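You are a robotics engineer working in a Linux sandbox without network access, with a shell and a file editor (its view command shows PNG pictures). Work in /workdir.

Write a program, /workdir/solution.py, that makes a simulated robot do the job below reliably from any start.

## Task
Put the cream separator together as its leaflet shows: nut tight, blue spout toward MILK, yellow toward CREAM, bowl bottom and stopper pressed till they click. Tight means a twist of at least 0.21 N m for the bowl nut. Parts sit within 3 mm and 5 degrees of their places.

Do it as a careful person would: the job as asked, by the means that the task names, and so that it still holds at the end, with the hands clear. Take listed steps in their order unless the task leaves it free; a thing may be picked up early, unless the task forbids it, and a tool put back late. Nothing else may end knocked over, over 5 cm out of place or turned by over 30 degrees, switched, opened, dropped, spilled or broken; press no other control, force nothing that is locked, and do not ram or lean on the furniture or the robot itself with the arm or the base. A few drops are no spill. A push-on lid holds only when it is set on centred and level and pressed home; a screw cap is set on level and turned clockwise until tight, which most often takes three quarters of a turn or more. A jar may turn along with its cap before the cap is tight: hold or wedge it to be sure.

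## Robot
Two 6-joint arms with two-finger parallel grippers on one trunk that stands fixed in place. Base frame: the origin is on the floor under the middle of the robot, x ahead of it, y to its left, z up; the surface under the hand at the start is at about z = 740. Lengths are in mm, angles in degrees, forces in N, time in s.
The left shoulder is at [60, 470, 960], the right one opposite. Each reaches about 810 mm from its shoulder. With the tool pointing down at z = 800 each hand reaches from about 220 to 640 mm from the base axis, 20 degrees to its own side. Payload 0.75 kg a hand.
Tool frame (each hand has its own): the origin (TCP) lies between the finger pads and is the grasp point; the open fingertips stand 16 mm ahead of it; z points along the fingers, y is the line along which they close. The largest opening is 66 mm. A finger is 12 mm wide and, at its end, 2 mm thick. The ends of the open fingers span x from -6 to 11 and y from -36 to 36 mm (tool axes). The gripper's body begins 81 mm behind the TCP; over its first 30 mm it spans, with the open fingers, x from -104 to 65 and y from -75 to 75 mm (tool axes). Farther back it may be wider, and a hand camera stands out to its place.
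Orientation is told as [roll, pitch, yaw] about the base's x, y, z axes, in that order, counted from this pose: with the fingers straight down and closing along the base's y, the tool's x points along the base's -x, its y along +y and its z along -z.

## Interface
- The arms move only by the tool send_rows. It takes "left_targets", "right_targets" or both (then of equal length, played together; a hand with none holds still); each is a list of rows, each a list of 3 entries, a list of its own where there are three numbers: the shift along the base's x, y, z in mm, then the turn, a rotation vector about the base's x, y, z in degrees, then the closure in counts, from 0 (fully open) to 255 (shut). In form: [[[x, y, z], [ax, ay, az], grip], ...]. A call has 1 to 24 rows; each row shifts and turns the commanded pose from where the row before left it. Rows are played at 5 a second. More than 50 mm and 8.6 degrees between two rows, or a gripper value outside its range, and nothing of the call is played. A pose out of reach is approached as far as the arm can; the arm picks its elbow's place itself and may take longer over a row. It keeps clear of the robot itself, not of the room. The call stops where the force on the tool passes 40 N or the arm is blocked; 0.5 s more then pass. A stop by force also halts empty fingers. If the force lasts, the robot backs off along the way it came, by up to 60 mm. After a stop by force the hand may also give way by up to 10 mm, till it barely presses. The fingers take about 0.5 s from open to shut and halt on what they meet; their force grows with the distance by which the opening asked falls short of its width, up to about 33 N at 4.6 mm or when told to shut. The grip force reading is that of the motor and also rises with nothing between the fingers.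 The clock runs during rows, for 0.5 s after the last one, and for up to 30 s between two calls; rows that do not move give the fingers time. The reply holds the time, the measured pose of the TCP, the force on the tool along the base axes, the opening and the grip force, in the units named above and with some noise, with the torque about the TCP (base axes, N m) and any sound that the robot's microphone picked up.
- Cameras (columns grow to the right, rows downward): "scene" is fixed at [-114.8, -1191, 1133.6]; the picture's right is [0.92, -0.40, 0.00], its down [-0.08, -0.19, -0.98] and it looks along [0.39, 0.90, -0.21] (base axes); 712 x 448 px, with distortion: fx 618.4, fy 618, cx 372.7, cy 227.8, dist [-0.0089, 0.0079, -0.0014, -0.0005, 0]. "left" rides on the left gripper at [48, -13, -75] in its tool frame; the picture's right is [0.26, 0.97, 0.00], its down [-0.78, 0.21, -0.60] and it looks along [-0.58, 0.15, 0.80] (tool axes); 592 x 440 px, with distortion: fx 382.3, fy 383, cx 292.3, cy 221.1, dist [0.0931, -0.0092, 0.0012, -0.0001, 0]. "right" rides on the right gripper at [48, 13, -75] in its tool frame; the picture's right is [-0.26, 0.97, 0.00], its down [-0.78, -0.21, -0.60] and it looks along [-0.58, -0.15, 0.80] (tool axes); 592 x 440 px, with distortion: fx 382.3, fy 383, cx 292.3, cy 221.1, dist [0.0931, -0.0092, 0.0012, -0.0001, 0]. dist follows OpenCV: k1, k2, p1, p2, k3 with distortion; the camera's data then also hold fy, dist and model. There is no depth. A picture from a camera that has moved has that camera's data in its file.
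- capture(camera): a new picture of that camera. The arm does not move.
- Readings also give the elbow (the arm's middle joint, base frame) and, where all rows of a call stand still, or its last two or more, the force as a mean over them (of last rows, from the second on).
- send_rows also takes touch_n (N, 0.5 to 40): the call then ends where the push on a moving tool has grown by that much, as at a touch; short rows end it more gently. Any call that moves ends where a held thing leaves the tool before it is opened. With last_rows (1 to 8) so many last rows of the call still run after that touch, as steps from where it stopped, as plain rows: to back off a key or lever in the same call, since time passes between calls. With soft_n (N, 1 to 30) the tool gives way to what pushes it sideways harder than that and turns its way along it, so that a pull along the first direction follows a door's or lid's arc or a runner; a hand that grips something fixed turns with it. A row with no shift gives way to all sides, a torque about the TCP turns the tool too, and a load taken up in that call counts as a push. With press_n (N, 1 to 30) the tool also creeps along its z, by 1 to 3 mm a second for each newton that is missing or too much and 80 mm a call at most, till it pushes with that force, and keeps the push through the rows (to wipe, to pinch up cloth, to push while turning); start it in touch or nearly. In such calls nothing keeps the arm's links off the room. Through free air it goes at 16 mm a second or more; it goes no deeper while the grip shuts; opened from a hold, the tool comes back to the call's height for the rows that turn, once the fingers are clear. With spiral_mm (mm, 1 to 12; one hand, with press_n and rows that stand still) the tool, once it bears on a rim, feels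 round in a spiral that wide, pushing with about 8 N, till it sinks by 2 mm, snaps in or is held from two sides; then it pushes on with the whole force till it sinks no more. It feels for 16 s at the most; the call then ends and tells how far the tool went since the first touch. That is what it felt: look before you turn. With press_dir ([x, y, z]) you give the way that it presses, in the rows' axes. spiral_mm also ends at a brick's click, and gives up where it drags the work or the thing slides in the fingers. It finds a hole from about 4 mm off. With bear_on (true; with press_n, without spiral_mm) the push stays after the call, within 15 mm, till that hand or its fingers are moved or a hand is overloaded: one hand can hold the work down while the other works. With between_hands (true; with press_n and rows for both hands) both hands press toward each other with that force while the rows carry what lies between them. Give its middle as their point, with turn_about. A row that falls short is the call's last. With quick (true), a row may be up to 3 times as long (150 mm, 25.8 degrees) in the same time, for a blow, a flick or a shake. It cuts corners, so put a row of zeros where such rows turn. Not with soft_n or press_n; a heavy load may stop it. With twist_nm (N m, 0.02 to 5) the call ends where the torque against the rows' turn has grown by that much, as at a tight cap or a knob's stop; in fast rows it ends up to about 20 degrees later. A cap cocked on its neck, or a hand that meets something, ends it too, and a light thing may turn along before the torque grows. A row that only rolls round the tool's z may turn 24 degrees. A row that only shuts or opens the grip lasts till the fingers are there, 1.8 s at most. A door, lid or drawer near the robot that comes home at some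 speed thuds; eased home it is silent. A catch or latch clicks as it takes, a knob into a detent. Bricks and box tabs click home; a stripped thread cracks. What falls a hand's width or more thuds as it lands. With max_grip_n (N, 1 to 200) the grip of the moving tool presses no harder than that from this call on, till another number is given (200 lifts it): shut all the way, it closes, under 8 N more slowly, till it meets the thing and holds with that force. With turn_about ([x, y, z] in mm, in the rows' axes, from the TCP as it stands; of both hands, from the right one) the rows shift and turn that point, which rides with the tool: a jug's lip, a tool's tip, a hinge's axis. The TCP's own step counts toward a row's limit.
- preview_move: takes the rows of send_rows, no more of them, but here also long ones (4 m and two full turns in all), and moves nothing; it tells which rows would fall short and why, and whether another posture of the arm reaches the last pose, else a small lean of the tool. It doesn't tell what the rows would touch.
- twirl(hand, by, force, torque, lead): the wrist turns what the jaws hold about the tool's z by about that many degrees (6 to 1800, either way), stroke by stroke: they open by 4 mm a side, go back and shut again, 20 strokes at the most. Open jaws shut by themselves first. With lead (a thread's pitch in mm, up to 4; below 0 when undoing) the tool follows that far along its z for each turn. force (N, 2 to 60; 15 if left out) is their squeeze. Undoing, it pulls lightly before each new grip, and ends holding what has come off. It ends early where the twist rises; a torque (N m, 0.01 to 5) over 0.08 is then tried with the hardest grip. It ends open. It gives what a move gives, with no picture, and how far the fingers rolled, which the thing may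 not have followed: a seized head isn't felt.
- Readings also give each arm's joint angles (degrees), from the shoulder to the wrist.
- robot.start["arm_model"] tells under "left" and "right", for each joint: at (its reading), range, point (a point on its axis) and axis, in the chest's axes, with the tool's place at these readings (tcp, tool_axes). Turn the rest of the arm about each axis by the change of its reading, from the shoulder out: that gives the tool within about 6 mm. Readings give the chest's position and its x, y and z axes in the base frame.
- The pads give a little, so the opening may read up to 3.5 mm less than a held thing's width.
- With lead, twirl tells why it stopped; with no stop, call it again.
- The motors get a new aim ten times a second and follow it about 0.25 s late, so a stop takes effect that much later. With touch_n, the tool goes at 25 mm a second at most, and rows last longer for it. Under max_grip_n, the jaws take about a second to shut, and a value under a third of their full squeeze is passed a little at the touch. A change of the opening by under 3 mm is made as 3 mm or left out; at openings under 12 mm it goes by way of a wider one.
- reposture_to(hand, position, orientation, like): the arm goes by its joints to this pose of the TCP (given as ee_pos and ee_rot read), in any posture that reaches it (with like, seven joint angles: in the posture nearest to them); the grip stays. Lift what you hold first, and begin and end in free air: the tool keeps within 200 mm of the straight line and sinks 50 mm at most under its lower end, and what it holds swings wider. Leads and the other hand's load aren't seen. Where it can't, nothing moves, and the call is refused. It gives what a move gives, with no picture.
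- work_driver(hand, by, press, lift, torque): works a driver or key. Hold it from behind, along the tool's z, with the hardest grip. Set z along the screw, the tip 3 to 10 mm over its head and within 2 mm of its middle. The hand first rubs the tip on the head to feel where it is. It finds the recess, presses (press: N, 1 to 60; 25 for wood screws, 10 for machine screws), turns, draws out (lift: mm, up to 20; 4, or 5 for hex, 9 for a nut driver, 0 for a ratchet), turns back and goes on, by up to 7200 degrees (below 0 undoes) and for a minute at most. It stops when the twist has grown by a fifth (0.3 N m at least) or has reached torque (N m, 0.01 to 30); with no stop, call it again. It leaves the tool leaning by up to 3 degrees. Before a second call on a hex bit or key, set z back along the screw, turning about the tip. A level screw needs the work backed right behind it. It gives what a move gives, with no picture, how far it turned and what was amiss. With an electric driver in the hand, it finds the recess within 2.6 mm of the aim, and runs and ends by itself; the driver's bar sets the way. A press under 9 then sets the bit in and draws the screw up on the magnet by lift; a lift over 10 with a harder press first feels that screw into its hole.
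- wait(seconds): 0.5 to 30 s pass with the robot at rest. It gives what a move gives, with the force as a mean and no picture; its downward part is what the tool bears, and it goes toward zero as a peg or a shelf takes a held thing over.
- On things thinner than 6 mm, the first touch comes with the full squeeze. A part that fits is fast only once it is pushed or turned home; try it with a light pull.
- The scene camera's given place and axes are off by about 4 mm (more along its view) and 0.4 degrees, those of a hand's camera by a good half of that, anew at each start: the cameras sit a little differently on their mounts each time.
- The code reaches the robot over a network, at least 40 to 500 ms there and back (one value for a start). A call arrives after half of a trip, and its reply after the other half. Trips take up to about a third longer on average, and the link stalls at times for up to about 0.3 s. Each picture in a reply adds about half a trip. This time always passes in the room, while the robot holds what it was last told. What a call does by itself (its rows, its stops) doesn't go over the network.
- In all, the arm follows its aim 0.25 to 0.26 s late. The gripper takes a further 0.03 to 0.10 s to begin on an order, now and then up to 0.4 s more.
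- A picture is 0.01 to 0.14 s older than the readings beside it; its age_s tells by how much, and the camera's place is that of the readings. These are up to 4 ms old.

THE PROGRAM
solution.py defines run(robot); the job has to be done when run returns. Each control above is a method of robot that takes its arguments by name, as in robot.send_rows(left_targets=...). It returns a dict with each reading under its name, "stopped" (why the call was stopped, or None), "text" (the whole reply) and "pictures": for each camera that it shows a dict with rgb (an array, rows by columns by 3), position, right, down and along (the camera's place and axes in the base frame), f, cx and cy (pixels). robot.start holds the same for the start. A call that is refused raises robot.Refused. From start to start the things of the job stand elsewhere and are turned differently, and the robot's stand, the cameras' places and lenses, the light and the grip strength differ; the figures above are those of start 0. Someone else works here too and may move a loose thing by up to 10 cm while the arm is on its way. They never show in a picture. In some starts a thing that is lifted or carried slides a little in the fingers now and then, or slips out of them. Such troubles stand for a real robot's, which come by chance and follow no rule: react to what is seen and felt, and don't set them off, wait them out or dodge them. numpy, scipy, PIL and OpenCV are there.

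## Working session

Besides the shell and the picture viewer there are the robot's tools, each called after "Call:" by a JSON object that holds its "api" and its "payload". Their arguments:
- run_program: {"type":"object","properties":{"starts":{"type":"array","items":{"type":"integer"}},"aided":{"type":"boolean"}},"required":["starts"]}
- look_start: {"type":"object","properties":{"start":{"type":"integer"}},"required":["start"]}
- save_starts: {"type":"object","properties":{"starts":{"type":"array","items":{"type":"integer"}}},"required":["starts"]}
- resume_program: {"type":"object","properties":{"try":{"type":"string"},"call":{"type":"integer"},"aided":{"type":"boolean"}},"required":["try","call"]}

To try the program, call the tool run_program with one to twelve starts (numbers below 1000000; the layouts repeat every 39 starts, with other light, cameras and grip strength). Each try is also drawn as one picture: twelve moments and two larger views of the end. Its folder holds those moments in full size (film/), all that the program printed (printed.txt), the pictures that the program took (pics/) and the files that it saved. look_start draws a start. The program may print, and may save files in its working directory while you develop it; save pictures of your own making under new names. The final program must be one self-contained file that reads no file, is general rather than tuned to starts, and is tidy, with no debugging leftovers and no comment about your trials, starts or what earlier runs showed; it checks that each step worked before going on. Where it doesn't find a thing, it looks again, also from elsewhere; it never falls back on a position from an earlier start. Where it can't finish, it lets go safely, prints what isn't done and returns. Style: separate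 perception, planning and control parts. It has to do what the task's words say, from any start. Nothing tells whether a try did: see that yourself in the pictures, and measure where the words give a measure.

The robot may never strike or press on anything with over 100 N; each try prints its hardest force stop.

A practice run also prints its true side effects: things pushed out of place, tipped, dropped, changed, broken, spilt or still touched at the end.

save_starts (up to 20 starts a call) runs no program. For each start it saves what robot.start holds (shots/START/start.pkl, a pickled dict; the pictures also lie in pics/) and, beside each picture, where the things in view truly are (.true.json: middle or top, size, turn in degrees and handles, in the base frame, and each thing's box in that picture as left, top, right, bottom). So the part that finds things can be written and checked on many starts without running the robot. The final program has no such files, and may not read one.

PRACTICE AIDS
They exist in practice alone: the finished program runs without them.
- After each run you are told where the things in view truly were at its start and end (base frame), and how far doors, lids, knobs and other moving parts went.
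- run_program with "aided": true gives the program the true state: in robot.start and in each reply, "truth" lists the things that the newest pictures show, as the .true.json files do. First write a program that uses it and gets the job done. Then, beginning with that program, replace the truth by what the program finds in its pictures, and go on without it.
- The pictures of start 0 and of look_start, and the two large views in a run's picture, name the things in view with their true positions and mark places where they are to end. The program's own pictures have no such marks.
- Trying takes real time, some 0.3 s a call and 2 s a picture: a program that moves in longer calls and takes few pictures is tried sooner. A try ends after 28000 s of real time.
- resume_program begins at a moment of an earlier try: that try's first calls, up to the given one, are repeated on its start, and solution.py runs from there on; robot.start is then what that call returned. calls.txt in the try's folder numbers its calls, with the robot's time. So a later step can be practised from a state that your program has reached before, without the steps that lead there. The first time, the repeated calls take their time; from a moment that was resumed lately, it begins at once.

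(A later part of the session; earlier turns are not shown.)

View /workdir/pics/a.png

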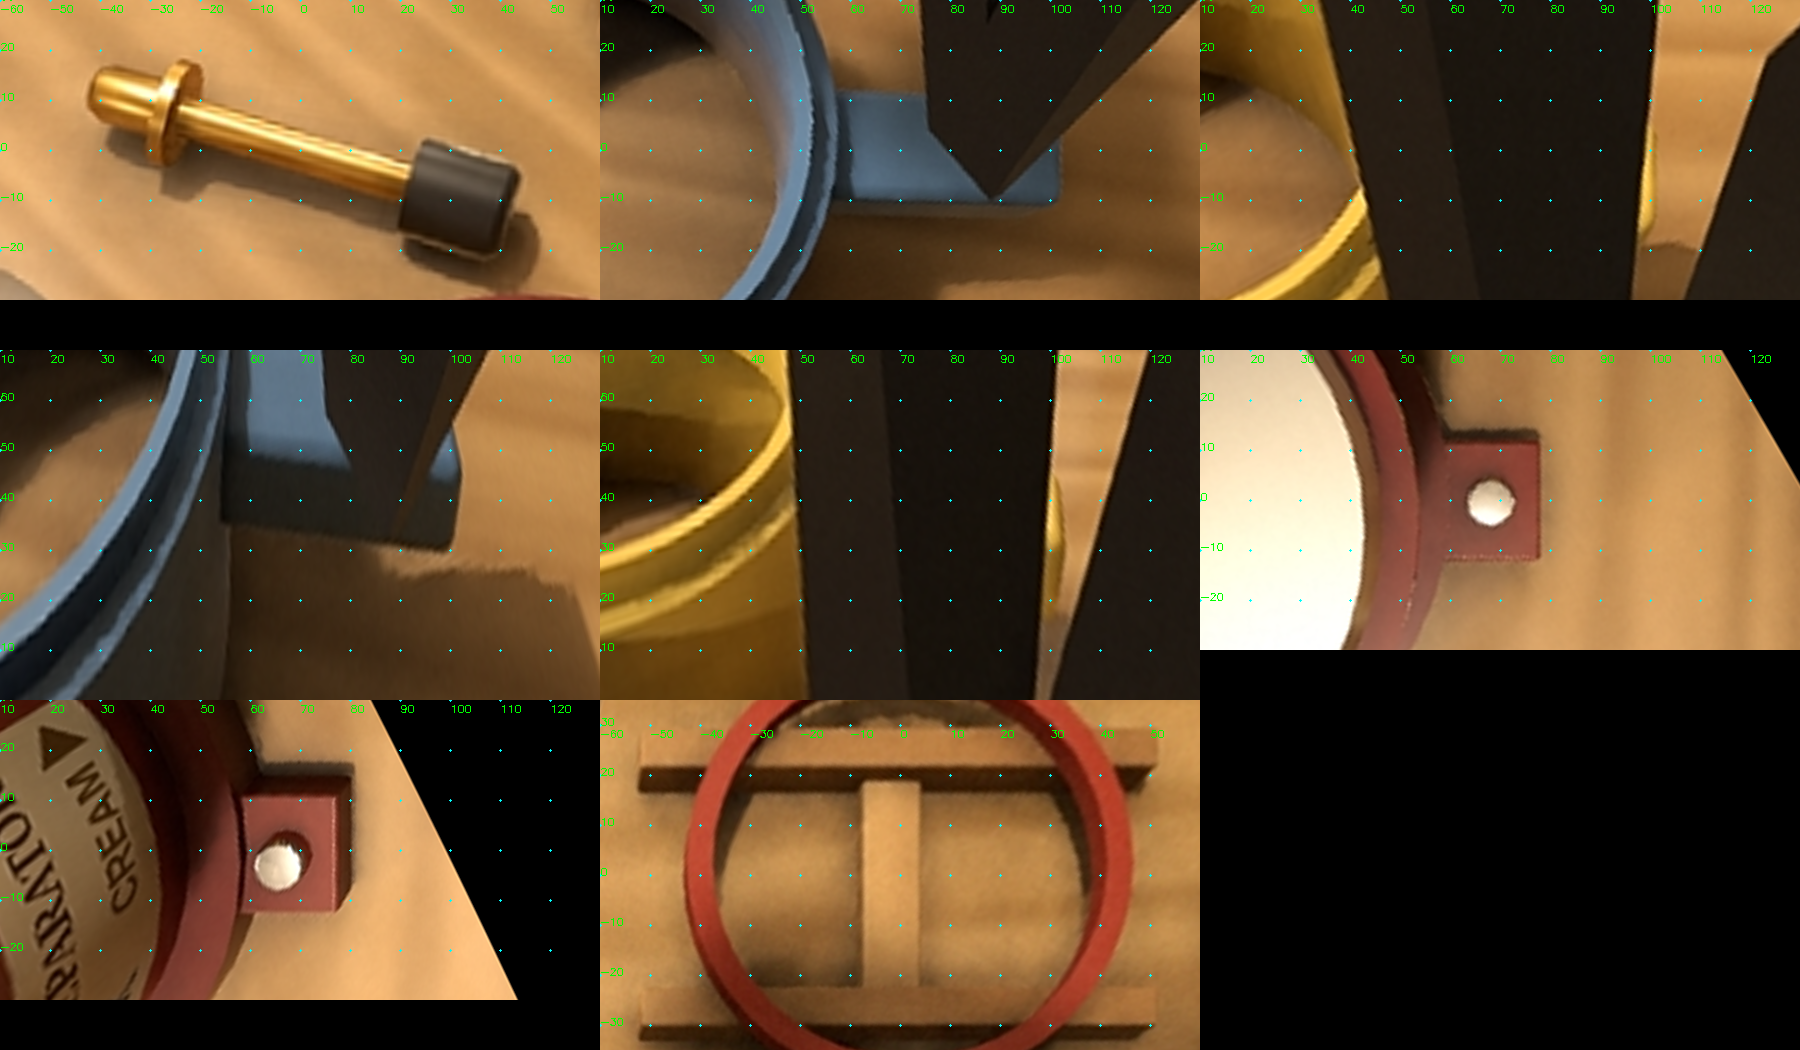

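```bash
cd /workdir; ls; ls src dev runs; cat src/10_geometry.py
```

```text
dev
pics
runs
shots
solution.py
src
start0
dev:
ba.py
ba7.pkl
base0.py
e1.py
e2.py
e3.py
err.py
err2.py
err3.py
fing.py
fing2.py
fr.py
geo.py
kin.py
lay.py
ov.py
prof.py
rect.py
rz.py
sheet.py
top.py

runs:
002_start1
004_start0
005_start7
006_start7
007_start39
007_start40
007_start44
007_start47
007_start52
007_start55
007_start59
007_start63

src:
10_geometry.py
50_control.py
import itertools
from dataclasses import dataclass, field

import cv2
import numpy as np
from scipy import fft
from scipy.spatial.transform import Rotation

DEG = np.pi / 180
UP = np.array([0.0, 0.0, 1.0])
TABLE = 740.0
HANDS = ("right", "left")


class Trouble(Exception):
    """A step did not work out; the text says what was seen or felt."""


# ======================================================================================
# Geometry: poses are 4 x 4 matrices in mm, angles are radians
# ======================================================================================

def unit(v):
    return v / np.maximum(np.linalg.norm(v, axis=-1, keepdims=True), 1e-12)


def turn(axis, angle):
    """Rotation about coordinate axis 0, 1 or 2; the angle may be an array."""
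    angle = np.asarray(angle, float)
    i, j = (axis + 1) % 3, (axis + 2) % 3
    m = np.zeros(angle.shape + (4, 4))
    m[..., axis, axis] = m[..., 3, 3] = 1
    m[..., i, i] = m[..., j, j] = np.cos(angle)
    m[..., j, i] = np.sin(angle)
    m[..., i, j] = -m[..., j, i]
    return m


def pose(position=(0, 0, 0), rotation=None):
    m = np.eye(4)
    m[:3, 3] = position
    if rotation is not None:
        m[:3, :3] = rotation[:3, :3]
    return m


def shift(x=0.0, y=0.0, z=0.0):
    return pose((x, y, z))


def from_rotvec(v):
    return cv2.Rodrigues(np.asarray(v, float))[0]


def to_rotvec(m):
    return Rotation.from_matrix(m[..., :3, :3]).as_rotvec()


def small_pose(twist):
    return pose(twist[:3], from_rotvec(twist[3:]))


def inverse(m):
    return np.linalg.inv(m)


def apply(m, points):
    return points @ np.swapaxes(m[..., :3, :3], -1, -2) + (m[:3, 3] if m.ndim == 2 else m[..., None, :3, 3])


def nudged(m, twist):
    """The pose shifted, and turned about its own origin, along the outer axes."""
    return pose(m[:3, 3] + twist[:3], from_rotvec(twist[3:]) @ m[:3, :3])


def difference(a, b):
    """The twist that nudges b onto a."""
    return np.r_[a[:3, 3] - b[:3, 3], to_rotvec(a[:3, :3] @ b[:3, :3].T)]


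def aimed(m, axis):
    """The pose turned the shortest way so that its z lies along the axis."""
    normal = np.cross(m[:3, 2], axis)
    angle = np.arctan2(np.linalg.norm(normal), m[:3, 2] @ axis)
    return nudged(m, np.r_[0, 0, 0, unit(normal) * angle])


def lean(m):
    return np.arccos(np.clip(m[2, 2], -1, 1))


def heading(v):
    return np.arctan2(v[1], v[0])


def wrap(angle):
    return (angle + np.pi) % (2 * np.pi) - np.pi


def orthonormal(m):
    u, _, v = np.linalg.svd(m)
    return u @ v


def pointing_down(yaw=0.0, tilt=0.0):
    """A hand that faces along yaw, with its fingers tilted from straight down towards that side."""
    return turn(2, yaw) @ turn(1, np.pi - tilt)


# ======================================================================================
# Arm model
# ======================================================================================

FINGERTIPS = shift(4.0, 0.0, 16.0)


class ArmModel:
    """Kinematics of one arm: as its motors read it, and corrected by what its camera has seen.

    The hand frame has the tool's axes and its origin midway between the fingertips' ends. The errors are:
    shift (3) and tilt (2) of the arm's foot, joint zeros (6), sag of three joints, and the hand's seat (6).
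    """

    SPREAD = np.r_[8, 8, 6, np.array([0.6, 0.6, 0.7, 1, 1, 2.5, 2.5, 2.5, 0.3, 0.3, 0.3]) * DEG,
                   0.7, 0.7, 0.7, np.full(3, 0.3 * DEG)]
    SAGGING = [1, 2, 4]

    def __init__(self, description, chest):
        points = np.array(description["point"]) + chest
        upper = points[3] - points[1]
        self.shoulder = points[1]
        self.upper = np.linalg.norm(upper)
        self.fore = np.linalg.norm(points[5] - points[3])
        self.tool = np.linalg.norm(description["tcp"] + chest - points[5])
        ahead = unit((points[5] - points[1]) * [1, 1, 0])
        self.crank = np.arctan2(upper @ ahead, upper[2]) - description["at"][1] * DEG
        self.limits = np.delete(np.array(description["range"]), 2, axis=0) * DEG
        self.errors = np.zeros(len(self.SPREAD))

    def frames(self, q):
        """The frames of the six joints and of the tool, as read."""
        waist = pose(self.shoulder) @ turn(2, q[..., 0])
        shoulder = waist @ turn(1, q[..., 1])
        upper = shift(self.upper * np.sin(self.crank), 0, self.upper * np.cos(self.crank))
        elbow = shoulder @ upper @ turn(1, q[..., 2])
        forearm = elbow @ shift(z=self.fore) @ turn(2, q[..., 3])
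        wrist = forearm @ turn(1, q[..., 4])
        flange = wrist @ turn(2, q[..., 5])
        return waist, shoulder, elbow, forearm, wrist, flange, flange @ shift(z=self.tool)

    def read_pose(self, q):
        return self.frames(q)[-1]

    def read_joints(self, tool):
        """Joint angles for tool poses, with the elbow up and the wrist bent down; NaN out of reach."""
        wrist = tool[..., :3, 3] - self.tool * tool[..., :3, 2] - self.shoulder
        out, span = np.hypot(wrist[..., 0], wrist[..., 1]), np.linalg.norm(wrist, axis=-1)
        slope = np.arctan2(out, wrist[..., 2])
        with np.errstate(invalid="ignore"):
            upper = slope - np.arccos((span ** 2 + self.upper ** 2 - self.fore ** 2) / (2 * span * self.upper))
            fore = slope + np.arccos((span ** 2 + self.fore ** 2 - self.upper ** 2) / (2 * span * self.fore))
        waist = np.arctan2(wrist[..., 1], wrist[..., 0])
        m = turn(1, -fore) @ turn(2, -waist) @ tool
        return np.stack([waist, upper - self.crank, fore - upper + self.crank,
                         np.arctan2(m[..., 1, 2], m[..., 0, 2]), np.arccos(np.clip(m[..., 2, 2], -1, 1)),
                         np.arctan2(m[..., 2, 1], -m[..., 2, 0])], axis=-1)

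    def _loads(self, q):
        """Gravity's torque on shoulder, elbow and wrist, each as a share of about its largest."""
        upper, fore = np.sin(q[..., 1] + self.crank), q[..., 1] + q[..., 2]
        hand = np.sin(fore) * np.cos(q[..., 4]) + np.cos(fore) * np.sin(q[..., 4]) * np.cos(q[..., 3])
        return np.stack([upper + 0.65 * np.sin(fore) + 0.15 * hand, np.sin(fore) + 0.25 * hand, hand], axis=-1)

    def _slack(self, q):
        slack = np.zeros(q.shape) + self.errors[5:11]
        slack[..., self.SAGGING] += self.errors[11:14] * self._loads(q)
        return slack

    def _ends(self):
        foot = pose(self.shoulder) @ small_pose(np.r_[self.errors[:5], 0]) @ pose(-self.shoulder)
        return foot, FINGERTIPS @ small_pose(self.errors[14:])

    def hand_pose(self, q):
        """Where the hand truly is at these readings."""
        foot, seat = self._ends()
        return foot @ self.read_pose(q + self._slack(q)) @ seat

    def joints(self, hand):
        """The readings at which the hand is truly at these poses."""
        foot, seat = self._ends()
        q = self.read_joints(inverse(foot) @ hand @ inverse(seat))
        return q - self._slack(q)

    def joint_twists(self, q):
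        """Per joint: the motion of the point at the base frame's origin, and the turn, per radian."""
        frames = self.frames(q)
        axes = np.stack([f[..., :3, k] for f, k in zip(frames, (2, 1, 1, 2, 1, 2))], axis=-2)
        points = np.stack([f[..., :3, 3] for f in frames[:6]], axis=-2)
        return np.concatenate([np.cross(points, axes), axes], axis=-1)

    def jacobian(self, q, point):
        twists = self.joint_twists(q)
        return np.c_[twists[:, :3] + np.cross(twists[:, 3:], point), twists[:, 3:]].T

    def error_twists(self, q):
        """The same for each of the model's errors, for a stack of postures."""
        joints, hand = self.joint_twists(q + self._slack(q)), self.hand_pose(q)
        twists = np.zeros((len(q), len(self.errors), 6))
        twists[:, :3, :3] = np.eye(3)
        twists[:, 3:5] = np.c_[np.cross(self.shoulder, np.eye(3)[:2]), np.eye(3)[:2]]
        twists[:, 5:11] = joints
        twists[:, 11:14] = joints[:, self.SAGGING] * self._loads(q)[..., None]
        axes = np.swapaxes(hand[:, :3, :3], 1, 2)
        twists[:, 14:17, :3] = axes
        twists[:, 17:] = np.concatenate([np.cross(hand[:, None, :3, 3], axes), axes], axis=-1)
        return twists

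    def room(self, q):
        """The least angle left to a joint's end, to the stretched elbow or to the straight wrist."""
        low, high = self.limits.T.copy()
        low[2], low[4] = self.crank + 8 * DEG, 8 * DEG
        return np.nan_to_num(np.minimum(q - low, high - q).min(axis=-1), nan=-1.0)
```

```bash
cd /workdir; cat src/50_control.py; cat dev/e3.py; cat dev/geo.py; cat dev/prof.py
```

```text
# ======================================================================================
# Control: one arm
# ======================================================================================

class Link:
    """The line to the robot; keeps the newest readings."""

    def __init__(self, robot):
        self.robot = robot
        self.readings = robot.start

    def call(self, control, **arguments):
        try:
            reply = getattr(self.robot, control)(**arguments)
        except self.robot.Refused as refusal:
            raise Trouble(f"the robot refused {control}: {refusal}") from refusal
        if "time_s" in reply:
            self.readings = reply
        return reply


class Arm:
    """Moves one hand to true poses.

    A joint only starts once its command leads it by its friction band. The arm keeps count of each joint's lead,
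    adds the band in the direction of travel, and learns the bands from where the joints come to rest.
    """

    BAND = np.array([0.18, 0.85, 0.6, 0.3, 0.3, 0.35]) * DEG
    SCATTER = np.array([0.05, 0.12, 0.15, 0.1, 0.12, 0.1]) * DEG
    STILL = np.array([0.015, 0.02, 0.03, 0.06, 0.05, 0.15]) * DEG
    FULL_OPENING = 66.0

    def __init__(self, link, side):
        start = link.robot.start
        self.link, self.side = link, side
        self.model = ArmModel(start["arm_model"][side], np.array(start["chest position"]))
        self.grip = 0
        self.q = self._read_joints()
        self.lead = np.zeros(6)
        self.band = self.BAND.copy()
        self.doubt = np.array([np.diag([(0.4 * DEG) ** 2, (0.3 * b) ** 2]) for b in self.band])

    def reading(self, name):
        return self.link.readings[f"{self.side}_{name}"]

    def read_pose(self):
        rotation = Rotation.from_euler("xyz", self.reading("ee_rot"), degrees=True).as_matrix()
        return pose(self.reading("ee_pos"), rotation) @ pointing_down()

    def _read_joints(self):
        return self.model.read_joints(self.read_pose())

    @property
    def pose(self):
        return self.model.hand_pose(self.q)

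    @property
    def opening(self):
        return self.reading("opening")

    def refresh(self):
        """Takes in what the joints have crept since this arm's last call."""
        q = self._read_joints()
        self.lead -= wrap(q - self.q)
        self.q = q

    def _rows(self, commands):
        """Rows that take the command from where it stands through these joint angles."""
        tools = self.model.read_pose(np.vstack([self.q + self.lead, commands]))
        rows = []
        for before, after in zip(tools, tools[1:]):
            step = difference(after, before) / [1, 1, 1, DEG, DEG, DEG]
            count = int(max(np.linalg.norm(step[:3]) / 48, np.linalg.norm(step[3:]) / 8.3)) + 1
            rows += [[(step[:3] / count).tolist(), (step[3:] / count).tolist(), self.grip]] * count
        return rows

    def command(self, commands, **options):
        """Plays joint commands as they are. Returns why the arm stopped early, or None."""
        rows, stop = self._rows(commands), None
        for first in range(0, len(rows), 24):
            reply = self.link.call("send_rows", **{self.side + "_targets": rows[first:first + 24]}, **options)
            stop = reply["stopped"] or next((str(reply[key]) for key in reply if "out of reach" in key), None)
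            if stop:
                self.lose_count()
                return stop
        self.q = self._read_joints()
        self.lead = wrap(commands[-1] - self.q)
        return None

    def lose_count(self):
        """After a stop, or a move that the robot made by itself, the command's place is not known."""
        self.q = self._read_joints()
        self.lead = np.zeros(6)
        self.doubt[:, 0, 0] += (1.5 * DEG) ** 2

    def follow(self, path, free=True):
        """Runs through joint angles. With free, nothing but friction is taken to hold the joints back."""
        self.refresh()
        start, lead, mark = self.q, self.lead.copy(), self.q.copy()
        way, since, commands = np.zeros(6), self.q.copy(), []
        for q in path:
            moves = np.abs(q - mark) > self.STILL
            new_way = np.where(moves, np.sign(q - mark), way)
            since = np.where(new_way != way, mark, since)
            way, mark = new_way, np.where(moves, q, mark)
            pushing = way * np.clip(way * lead, self.band, self.band + (3 * self.SCATTER if free else np.inf))
            lead = np.where(moves, pushing, lead)
            commands.append(mark + lead)
        stop = self.command(np.array(commands))
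        if free and not stop:
            self._learn(start, way, sliding=way * (self.q - since) > 3 * self.SCATTER)
        return stop

    def _learn(self, start, way, sliding):
        """A joint that has just slid trails its command by its band: a Kalman step for lead and band."""
        self.doubt[:, 0, 0] += (0.3 * self.BAND * min(np.abs(self.q - start).max() / (20 * DEG), 1) + 0.02 * DEG) ** 2
        self.doubt[:, 1, 1] += (0.03 * self.BAND) ** 2
        for j in np.flatnonzero(sliding):
            row = np.array([1.0, -way[j]])
            gain = self.doubt[j] @ row / (row @ self.doubt[j] @ row + self.SCATTER[j] ** 2)
            state = np.array([self.lead[j], self.band[j]])
            self.lead[j], self.band[j] = state - gain * (row @ state)
            self.doubt[j] -= np.outer(gain, row @ self.doubt[j])
        self.band = np.clip(self.band, 0.3 * self.BAND, 3 * self.BAND)

    @staticmethod
    def _shares(count):
        """Shares of a way in even steps that shorten at the end."""
        steps = np.r_[np.ones(count - 1), 0.65, 0.35] if count > 1 else np.ones(1)
        return np.cumsum(steps) / steps.sum()

    def line(self, goal, step=25.0, free=True):
        """A straight move of the hand."""
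        self.refresh()
        start = self.pose
        way = difference(goal, start)
        count = int(max(np.linalg.norm(way[:3]) / step, np.linalg.norm(way[3:]) / (5 * DEG))) + 1
        path = self.model.joints(np.array([nudged(start, way * s) for s in self._shares(count)]))
        if np.isnan(path).any():
            raise Trouble(f"the {self.side} arm can't reach along that line")
        return self.follow(path, free)

    def swing(self, postures):
        """A move through postures, straight in joint space from each to the next."""
        self.refresh()
        path, last = [], self.q
        for q in postures:
            way = difference(self.model.read_pose(q), self.model.read_pose(last))
            count = int(max(np.linalg.norm(way[:3]) / 32, np.linalg.norm(way[3:]) / (6.5 * DEG),
                            np.abs(q - last).max() / (7 * DEG))) + 1
            path += [last + (q - last) * s for s in self._shares(count)]
            last = q
        return self.follow(path)

    def set_opening(self, opening, **options):
        self.refresh()
        self.grip = int(np.clip(round(255 * (1 - opening / self.FULL_OPENING)), 0, 255))
        return self.command(np.array([self.q + self.lead]), **options)


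import pickle
def survey_poses(arm):
    s=1 if arm.side=='right' else -1
    L=[(-25,260,-15,20),(15,260,-20,-20),(55,270,-15,15),(56,440,-15,-15),(33,440,-5,10),(10,440,-15,-15),(-12,440,-5,10)] if s==1 else [(25,280,-15,20),(60,280,-20,-20),(58,440,-15,15),(35,440,-5,-10),(12,440,-15,15)]
    for hd,r,tilt,roll in L:
        hd=hd*s*DEG; H=pointing_down(hd,tilt*DEG)@turn(2,roll*DEG)
        cam=np.r_[arm.model.shoulder[:2]+r*np.array([np.cos(hd),np.sin(hd)]),TABLE+300]
        yield pose(cam-H[:3,:3]@[44,13*s,-91],H)
def run(robot):
    link=Link(robot); arms={h:Arm(link,h) for h in HANDS}; log=[]
    def park(a): return a.model.joints(pose(a.model.shoulder+[260,0,30],pointing_down(0,0)))
    arms['left'].swing([park(arms['left'])])
    for h,a in arms.items():
        for H in survey_poses(a):
            q=a.model.joints(H); st=a.swing([q]); e=difference(a.pose,H)
            r=link.call('capture',camera=h); log.append(dict(cam=h,pic=r['pictures'][h],state=link.readings,err=e,band=a.band.copy(),stop=st,room=a.model.room(q)))
        a.swing([park(a)])
    pickle.dump(dict(start=robot.start,log=log),open('log.pkl','wb'))
    try: open('/workdir/NOTES.md').read(); print('readable')
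    except Exception as e: print(e)
import numpy as np, cv2
from scipy.spatial.transform import Rotation as Rot
def rotv(v): return cv2.Rodrigues(np.asarray(v,float))[0]
def logr(R): return Rot.from_matrix(R).as_rotvec()
class Cam:
    def __init__(s,p):
        s.rgb=p['rgb']; s.f=np.array([p['f'],p['fy']]); s.c=np.array([p['cx'],p['cy']]); s.k=p['dist']
        R=np.array([p['right'],p['down'],p['along']]).T; u,_,v=np.linalg.svd(R); s.R=u@v; s.t=np.array(p['position'],float)
        s.img=cv2.GaussianBlur(np.sqrt(s.rgb.astype(np.float32)+8)*16,(0,0),0.7)
    def px(s,Y):
        x=Y[...,0]/Y[...,2]; y=Y[...,1]/Y[...,2]; k1,k2,p1,p2,k3=s.k; r=np.minimum(x*x+y*y,3); f=1+k1*r+k2*r*r
        return np.stack([x*f+2*p1*x*y+p2*(r+2*x*x),y*f+p1*(r+2*y*y)+2*p2*x*y],-1)*s.f+s.c
    def proj(s,X): return s.px((X-s.t)@s.R)
def hidden(prof,P,eye,eps=0.6):
    d=eye-P; d=d/np.linalg.norm(d,axis=1)[:,None]
    a=prof[:-1]; b=prof[1:]; dr=(b-a)[:,0]; dz=(b-a)[:,1]
    A=(d[:,:2]**2).sum(1)[:,None]; B=(P[:,:2]*d[:,:2]).sum(1)[:,None]; C=(P[:,:2]**2).sum(1)[:,None]
    flat=np.abs(dz)<1e-6; m=dr/np.where(flat,1,dz)
    r0=a[:,0]+m*(P[:,2:]-a[:,1]); r1=m*d[:,2:]
    qa=A-r1*r1; qb=B-r0*r1; qc=C-r0*r0; disc=qb*qb-qa*qc
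    out=np.zeros(len(P),bool)
    with np.errstate(all='ignore'):
        sq=np.sqrt(disc)
        for sg in (1,-1):
            t=(-qb+sg*sq)/qa; u=(P[:,2:]+t*d[:,2:]-a[:,1])/dz
            out|=((t>eps)&(u>0)&(u<1)&~flat&(sq>0.5*np.abs(qa))).any(1)
        t=(a[:,1]-P[:,2:])/d[:,2:]; u=(np.sqrt(A*t*t+2*B*t+C)-a[:,0])/dr
        out|=((t>eps)&(u>0)&(u<1)&flat).any(1)
    return out
def contour(prof,eye,step=3.,skip=()):
    """returns points, tangents, and (i,j,w,angle): the profile vertices each point is blended from"""
    P=[];T=[];I=[]
    for i,(r,z) in enumerate(prof):
        if r<0.5 or i in skip or (i==len(prof)-1 and np.allclose(prof[0],prof[-1])): continue
        n=max(16,int(2*np.pi*r/step)); a=np.arange(n)*2*np.pi/n; c,s=np.cos(a),np.sin(a)
        P.append(np.c_[r*c,r*s,np.full(n,z)]); T.append(np.c_[-s,c,0*c]); I.append(np.c_[np.full(n,i),np.full(n,i),0*a,a])
    rho=np.hypot(*eye[:2]); phi=np.arctan2(eye[1],eye[0])
    for i in range(len(prof)-1):
        (r0,z0),(r1,z1)=prof[i],prof[i+1]
        if abs(z1-z0)<2 or max(r0,r1)<.5 or z1>z0: continue
        re=r0+(r1-r0)*(eye[2]-z0)/(z1-z0)
        if abs(re)>=rho: continue
        L=np.hypot(r1-r0,z1-z0); n=max(2,int(L/step*1.5)); w=(np.arange(n)+.5)/n
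        for sg in(1,-1):
            a=phi+sg*np.arccos(re/rho); c,s=np.cos(a),np.sin(a); r=r0+w*(r1-r0)
            P.append(np.c_[r*c,r*s,z0+w*(z1-z0)]); T.append(np.tile(np.array([(r1-r0)*c,(r1-r0)*s,z1-z0])/L,(n,1))); I.append(np.c_[np.full(n,i),np.full(n,i+1),w,np.full(n,a)])
    P=np.vstack(P);T=np.vstack(T);I=np.vstack(I)
    k=~hidden(prof,P,eye)
    return P[k],T[k],I[k]
def sample(img,uv):
    sh=uv.shape[:-1]; m=uv.reshape(-1,2).astype(np.float32); n=len(m); W=1024; pad=(-n)%W
    m=np.vstack([m,np.zeros((pad,2),np.float32)]).reshape(-1,W,2)
    o=cv2.remap(img,m,None,cv2.INTER_LINEAR,borderMode=cv2.BORDER_REPLICATE)
    return o.reshape(-1,*img.shape[2:])[:n].reshape(*sh,*img.shape[2:])
def measure(c,uv,nr,w,sig):
    """nearest strong edge along the normals: offset, strength"""
    o=np.arange(-w-1,w+1.01,.5); tg=nr[:,::-1]*[1,-1]
    S=sum(sample(c.img,uv[:,None]+o[None,:,None]*nr[:,None]+k*tg[:,None]) for k in(-1,0,1))/3
    G=np.linalg.norm(S[:,2:]-S[:,:-2],axis=2); o=o[1:-1]
    pk=(G[:,1:-1]>=G[:,2:])&(G[:,1:-1]>G[:,:-2])
    sc=np.where(pk,G[:,1:-1]**2/(G[:,1:-1]**2+36)*np.exp(-.5*(o[1:-1]/sig)**2),0)
    j=sc.argmax(1)+1; i=np.arange(len(j)); a,b,d=G[i,j-1],G[i,j],G[i,j+1]
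    off=o[j]+.25*(a-d)/np.minimum(a-2*b+d,-1e-6)
    return np.where(sc.max(1)>0,off,0),np.where(sc.max(1)>0,b*b/(b*b+36),0)
import numpy as np
PROF={
'disc':[(10.4, 13.9), (10.4, 22.0), (13.5, 22.0), (13.5, 14.0), (17.0, 14.0), (32.9, 0.0), (30.8, 0.0), (10.4, 13.9)],
'hood':[(10.6, 57.0), (10.6, 65.0), (18.0, 65.0), (18.0, 54.3), (41.9, 33.9), (41.9, 0.0), (38.6, 0.0), (38.6, 31.0), (10.6, 57.0)],
'blue':[(51.5, 54.0), (45.8, 54.0), (45.8, 65.0), (49.1, 65.0), (50.1, 57.9), (54.9, 57.9), (54.9, 0.0), (51.5, 0.0), (51.5, 54.0)],
'yellow':[(51.4, 42.0), (45.8, 42.0), (45.8, 52.9), (49.2, 52.9), (50.1, 45.9), (54.9, 45.9), (54.9, 0.0), (51.4, 0.0), (51.4, 42.0)],
'chamber':[(4.7, 0.0), (4.7, 12.9), (25.4, 12.9), (25.4, 39.0), (27.1, 39.0), (28.5, 12.9), (55.0, 12.9), (55.0, 0.0), (4.7, 0.0)],
'float':[(0.0, 24.0), (5.9, 24.0), (5.9, 9.7), (22.0, 9.7), (22.0, 0.0), (0.0, 0.0)],
'can':[(6.4, 10.7), (6.4, 26.5), (8.9, 29.8), (11.0, 29.8), (11.0, 15.8), (39.9, 15.8), (62.4, 41.0), (62.4, 78.0), (64.9, 78.0), (64.9, 42.9), (42.6, 15.4), (34.1, 11.0), (34.1, 0.0), (6.4, 0.0), (6.4, 10.7)],
'bottom':[(0.0, 92.0), (4.9, 92.0), (5.8, 89.0), (5.8, 76.2), (8.0, 76.2), (9.9, 72.0), (9.9, 35.0), (13.5, 35.0), (13.5, 19.0), (35.8, 19.0), (37.7, 16.0), (37.7, 8.0), (43.0, 8.0), (43.0, 0.0), (0.0, 0.0)],
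'nut':[(6.1, 0.0), (6.1, 13.9), (15.8, 13.9), (15.8, 0.0), (6.1, 0.0)],
'ring':[(38.3, 0.0), (38.3, 4.8), (43.4, 4.8), (43.4, 0.0), (38.3, 0.0)],
'holder':[(6.6, 0.0), (6.6, 22.0), (24.0, 22.0), (24.0, 0.0), (6.6, 0.0)],
'base':[(0.0, 83.0), (3.0, 83.0), (5.7, 78.8), (5.7, 68.9), (11.9, 68.9), (11.9, 66.0), (48.0, 66.0), (50.1, 61.7), (50.1, 57.9), (55.9, 57.9), (55.9, 51.9), (49.9, 51.9), (49.9, 8.0), (59.9, 8.0), (59.9, 0.0), (0.0, 0.0)],
'stopper':[(0.0, 88.0), (8.0, 88.0), (9.0, 87.0), (9.0, 70.0), (4.0, 70.0), (4.0, 18.0), (11.0, 18.0), (11.0, 15.0), (5.5, 15.0), (5.5, 4.0), (3.5, 0.0), (0.0, 0.0)],
}
PROF={k:np.array(v,float) for k,v in PROF.items()}
NAMES={'steel disc':'disc','brass top disc':'disc','bowl hood':'hood','blue milk spout':'blue','yellow cream spout':'yellow','float chamber':'chamber','orange float':'float','milk can':'can','bowl bottom':'bottom','rubber ring':'ring','bowl nut':'nut','stopper holder':'holder'}
def objects(things):
    O=[]
    for t in things:
        n=NAMES.get(t['name'])
        if not n: continue
        c=np.array(t['centre'],float); c[2]=749 if n=='ring' else 740; y=np.radians(t['yaw'])
        if n=='blue': c[:2]+=24.5*np.array([np.cos(y),np.sin(y)])
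        if n=='yellow': c[:2]-=24.5*np.array([np.cos(y),np.sin(y)])
        O.append([n,c])
    return O
```

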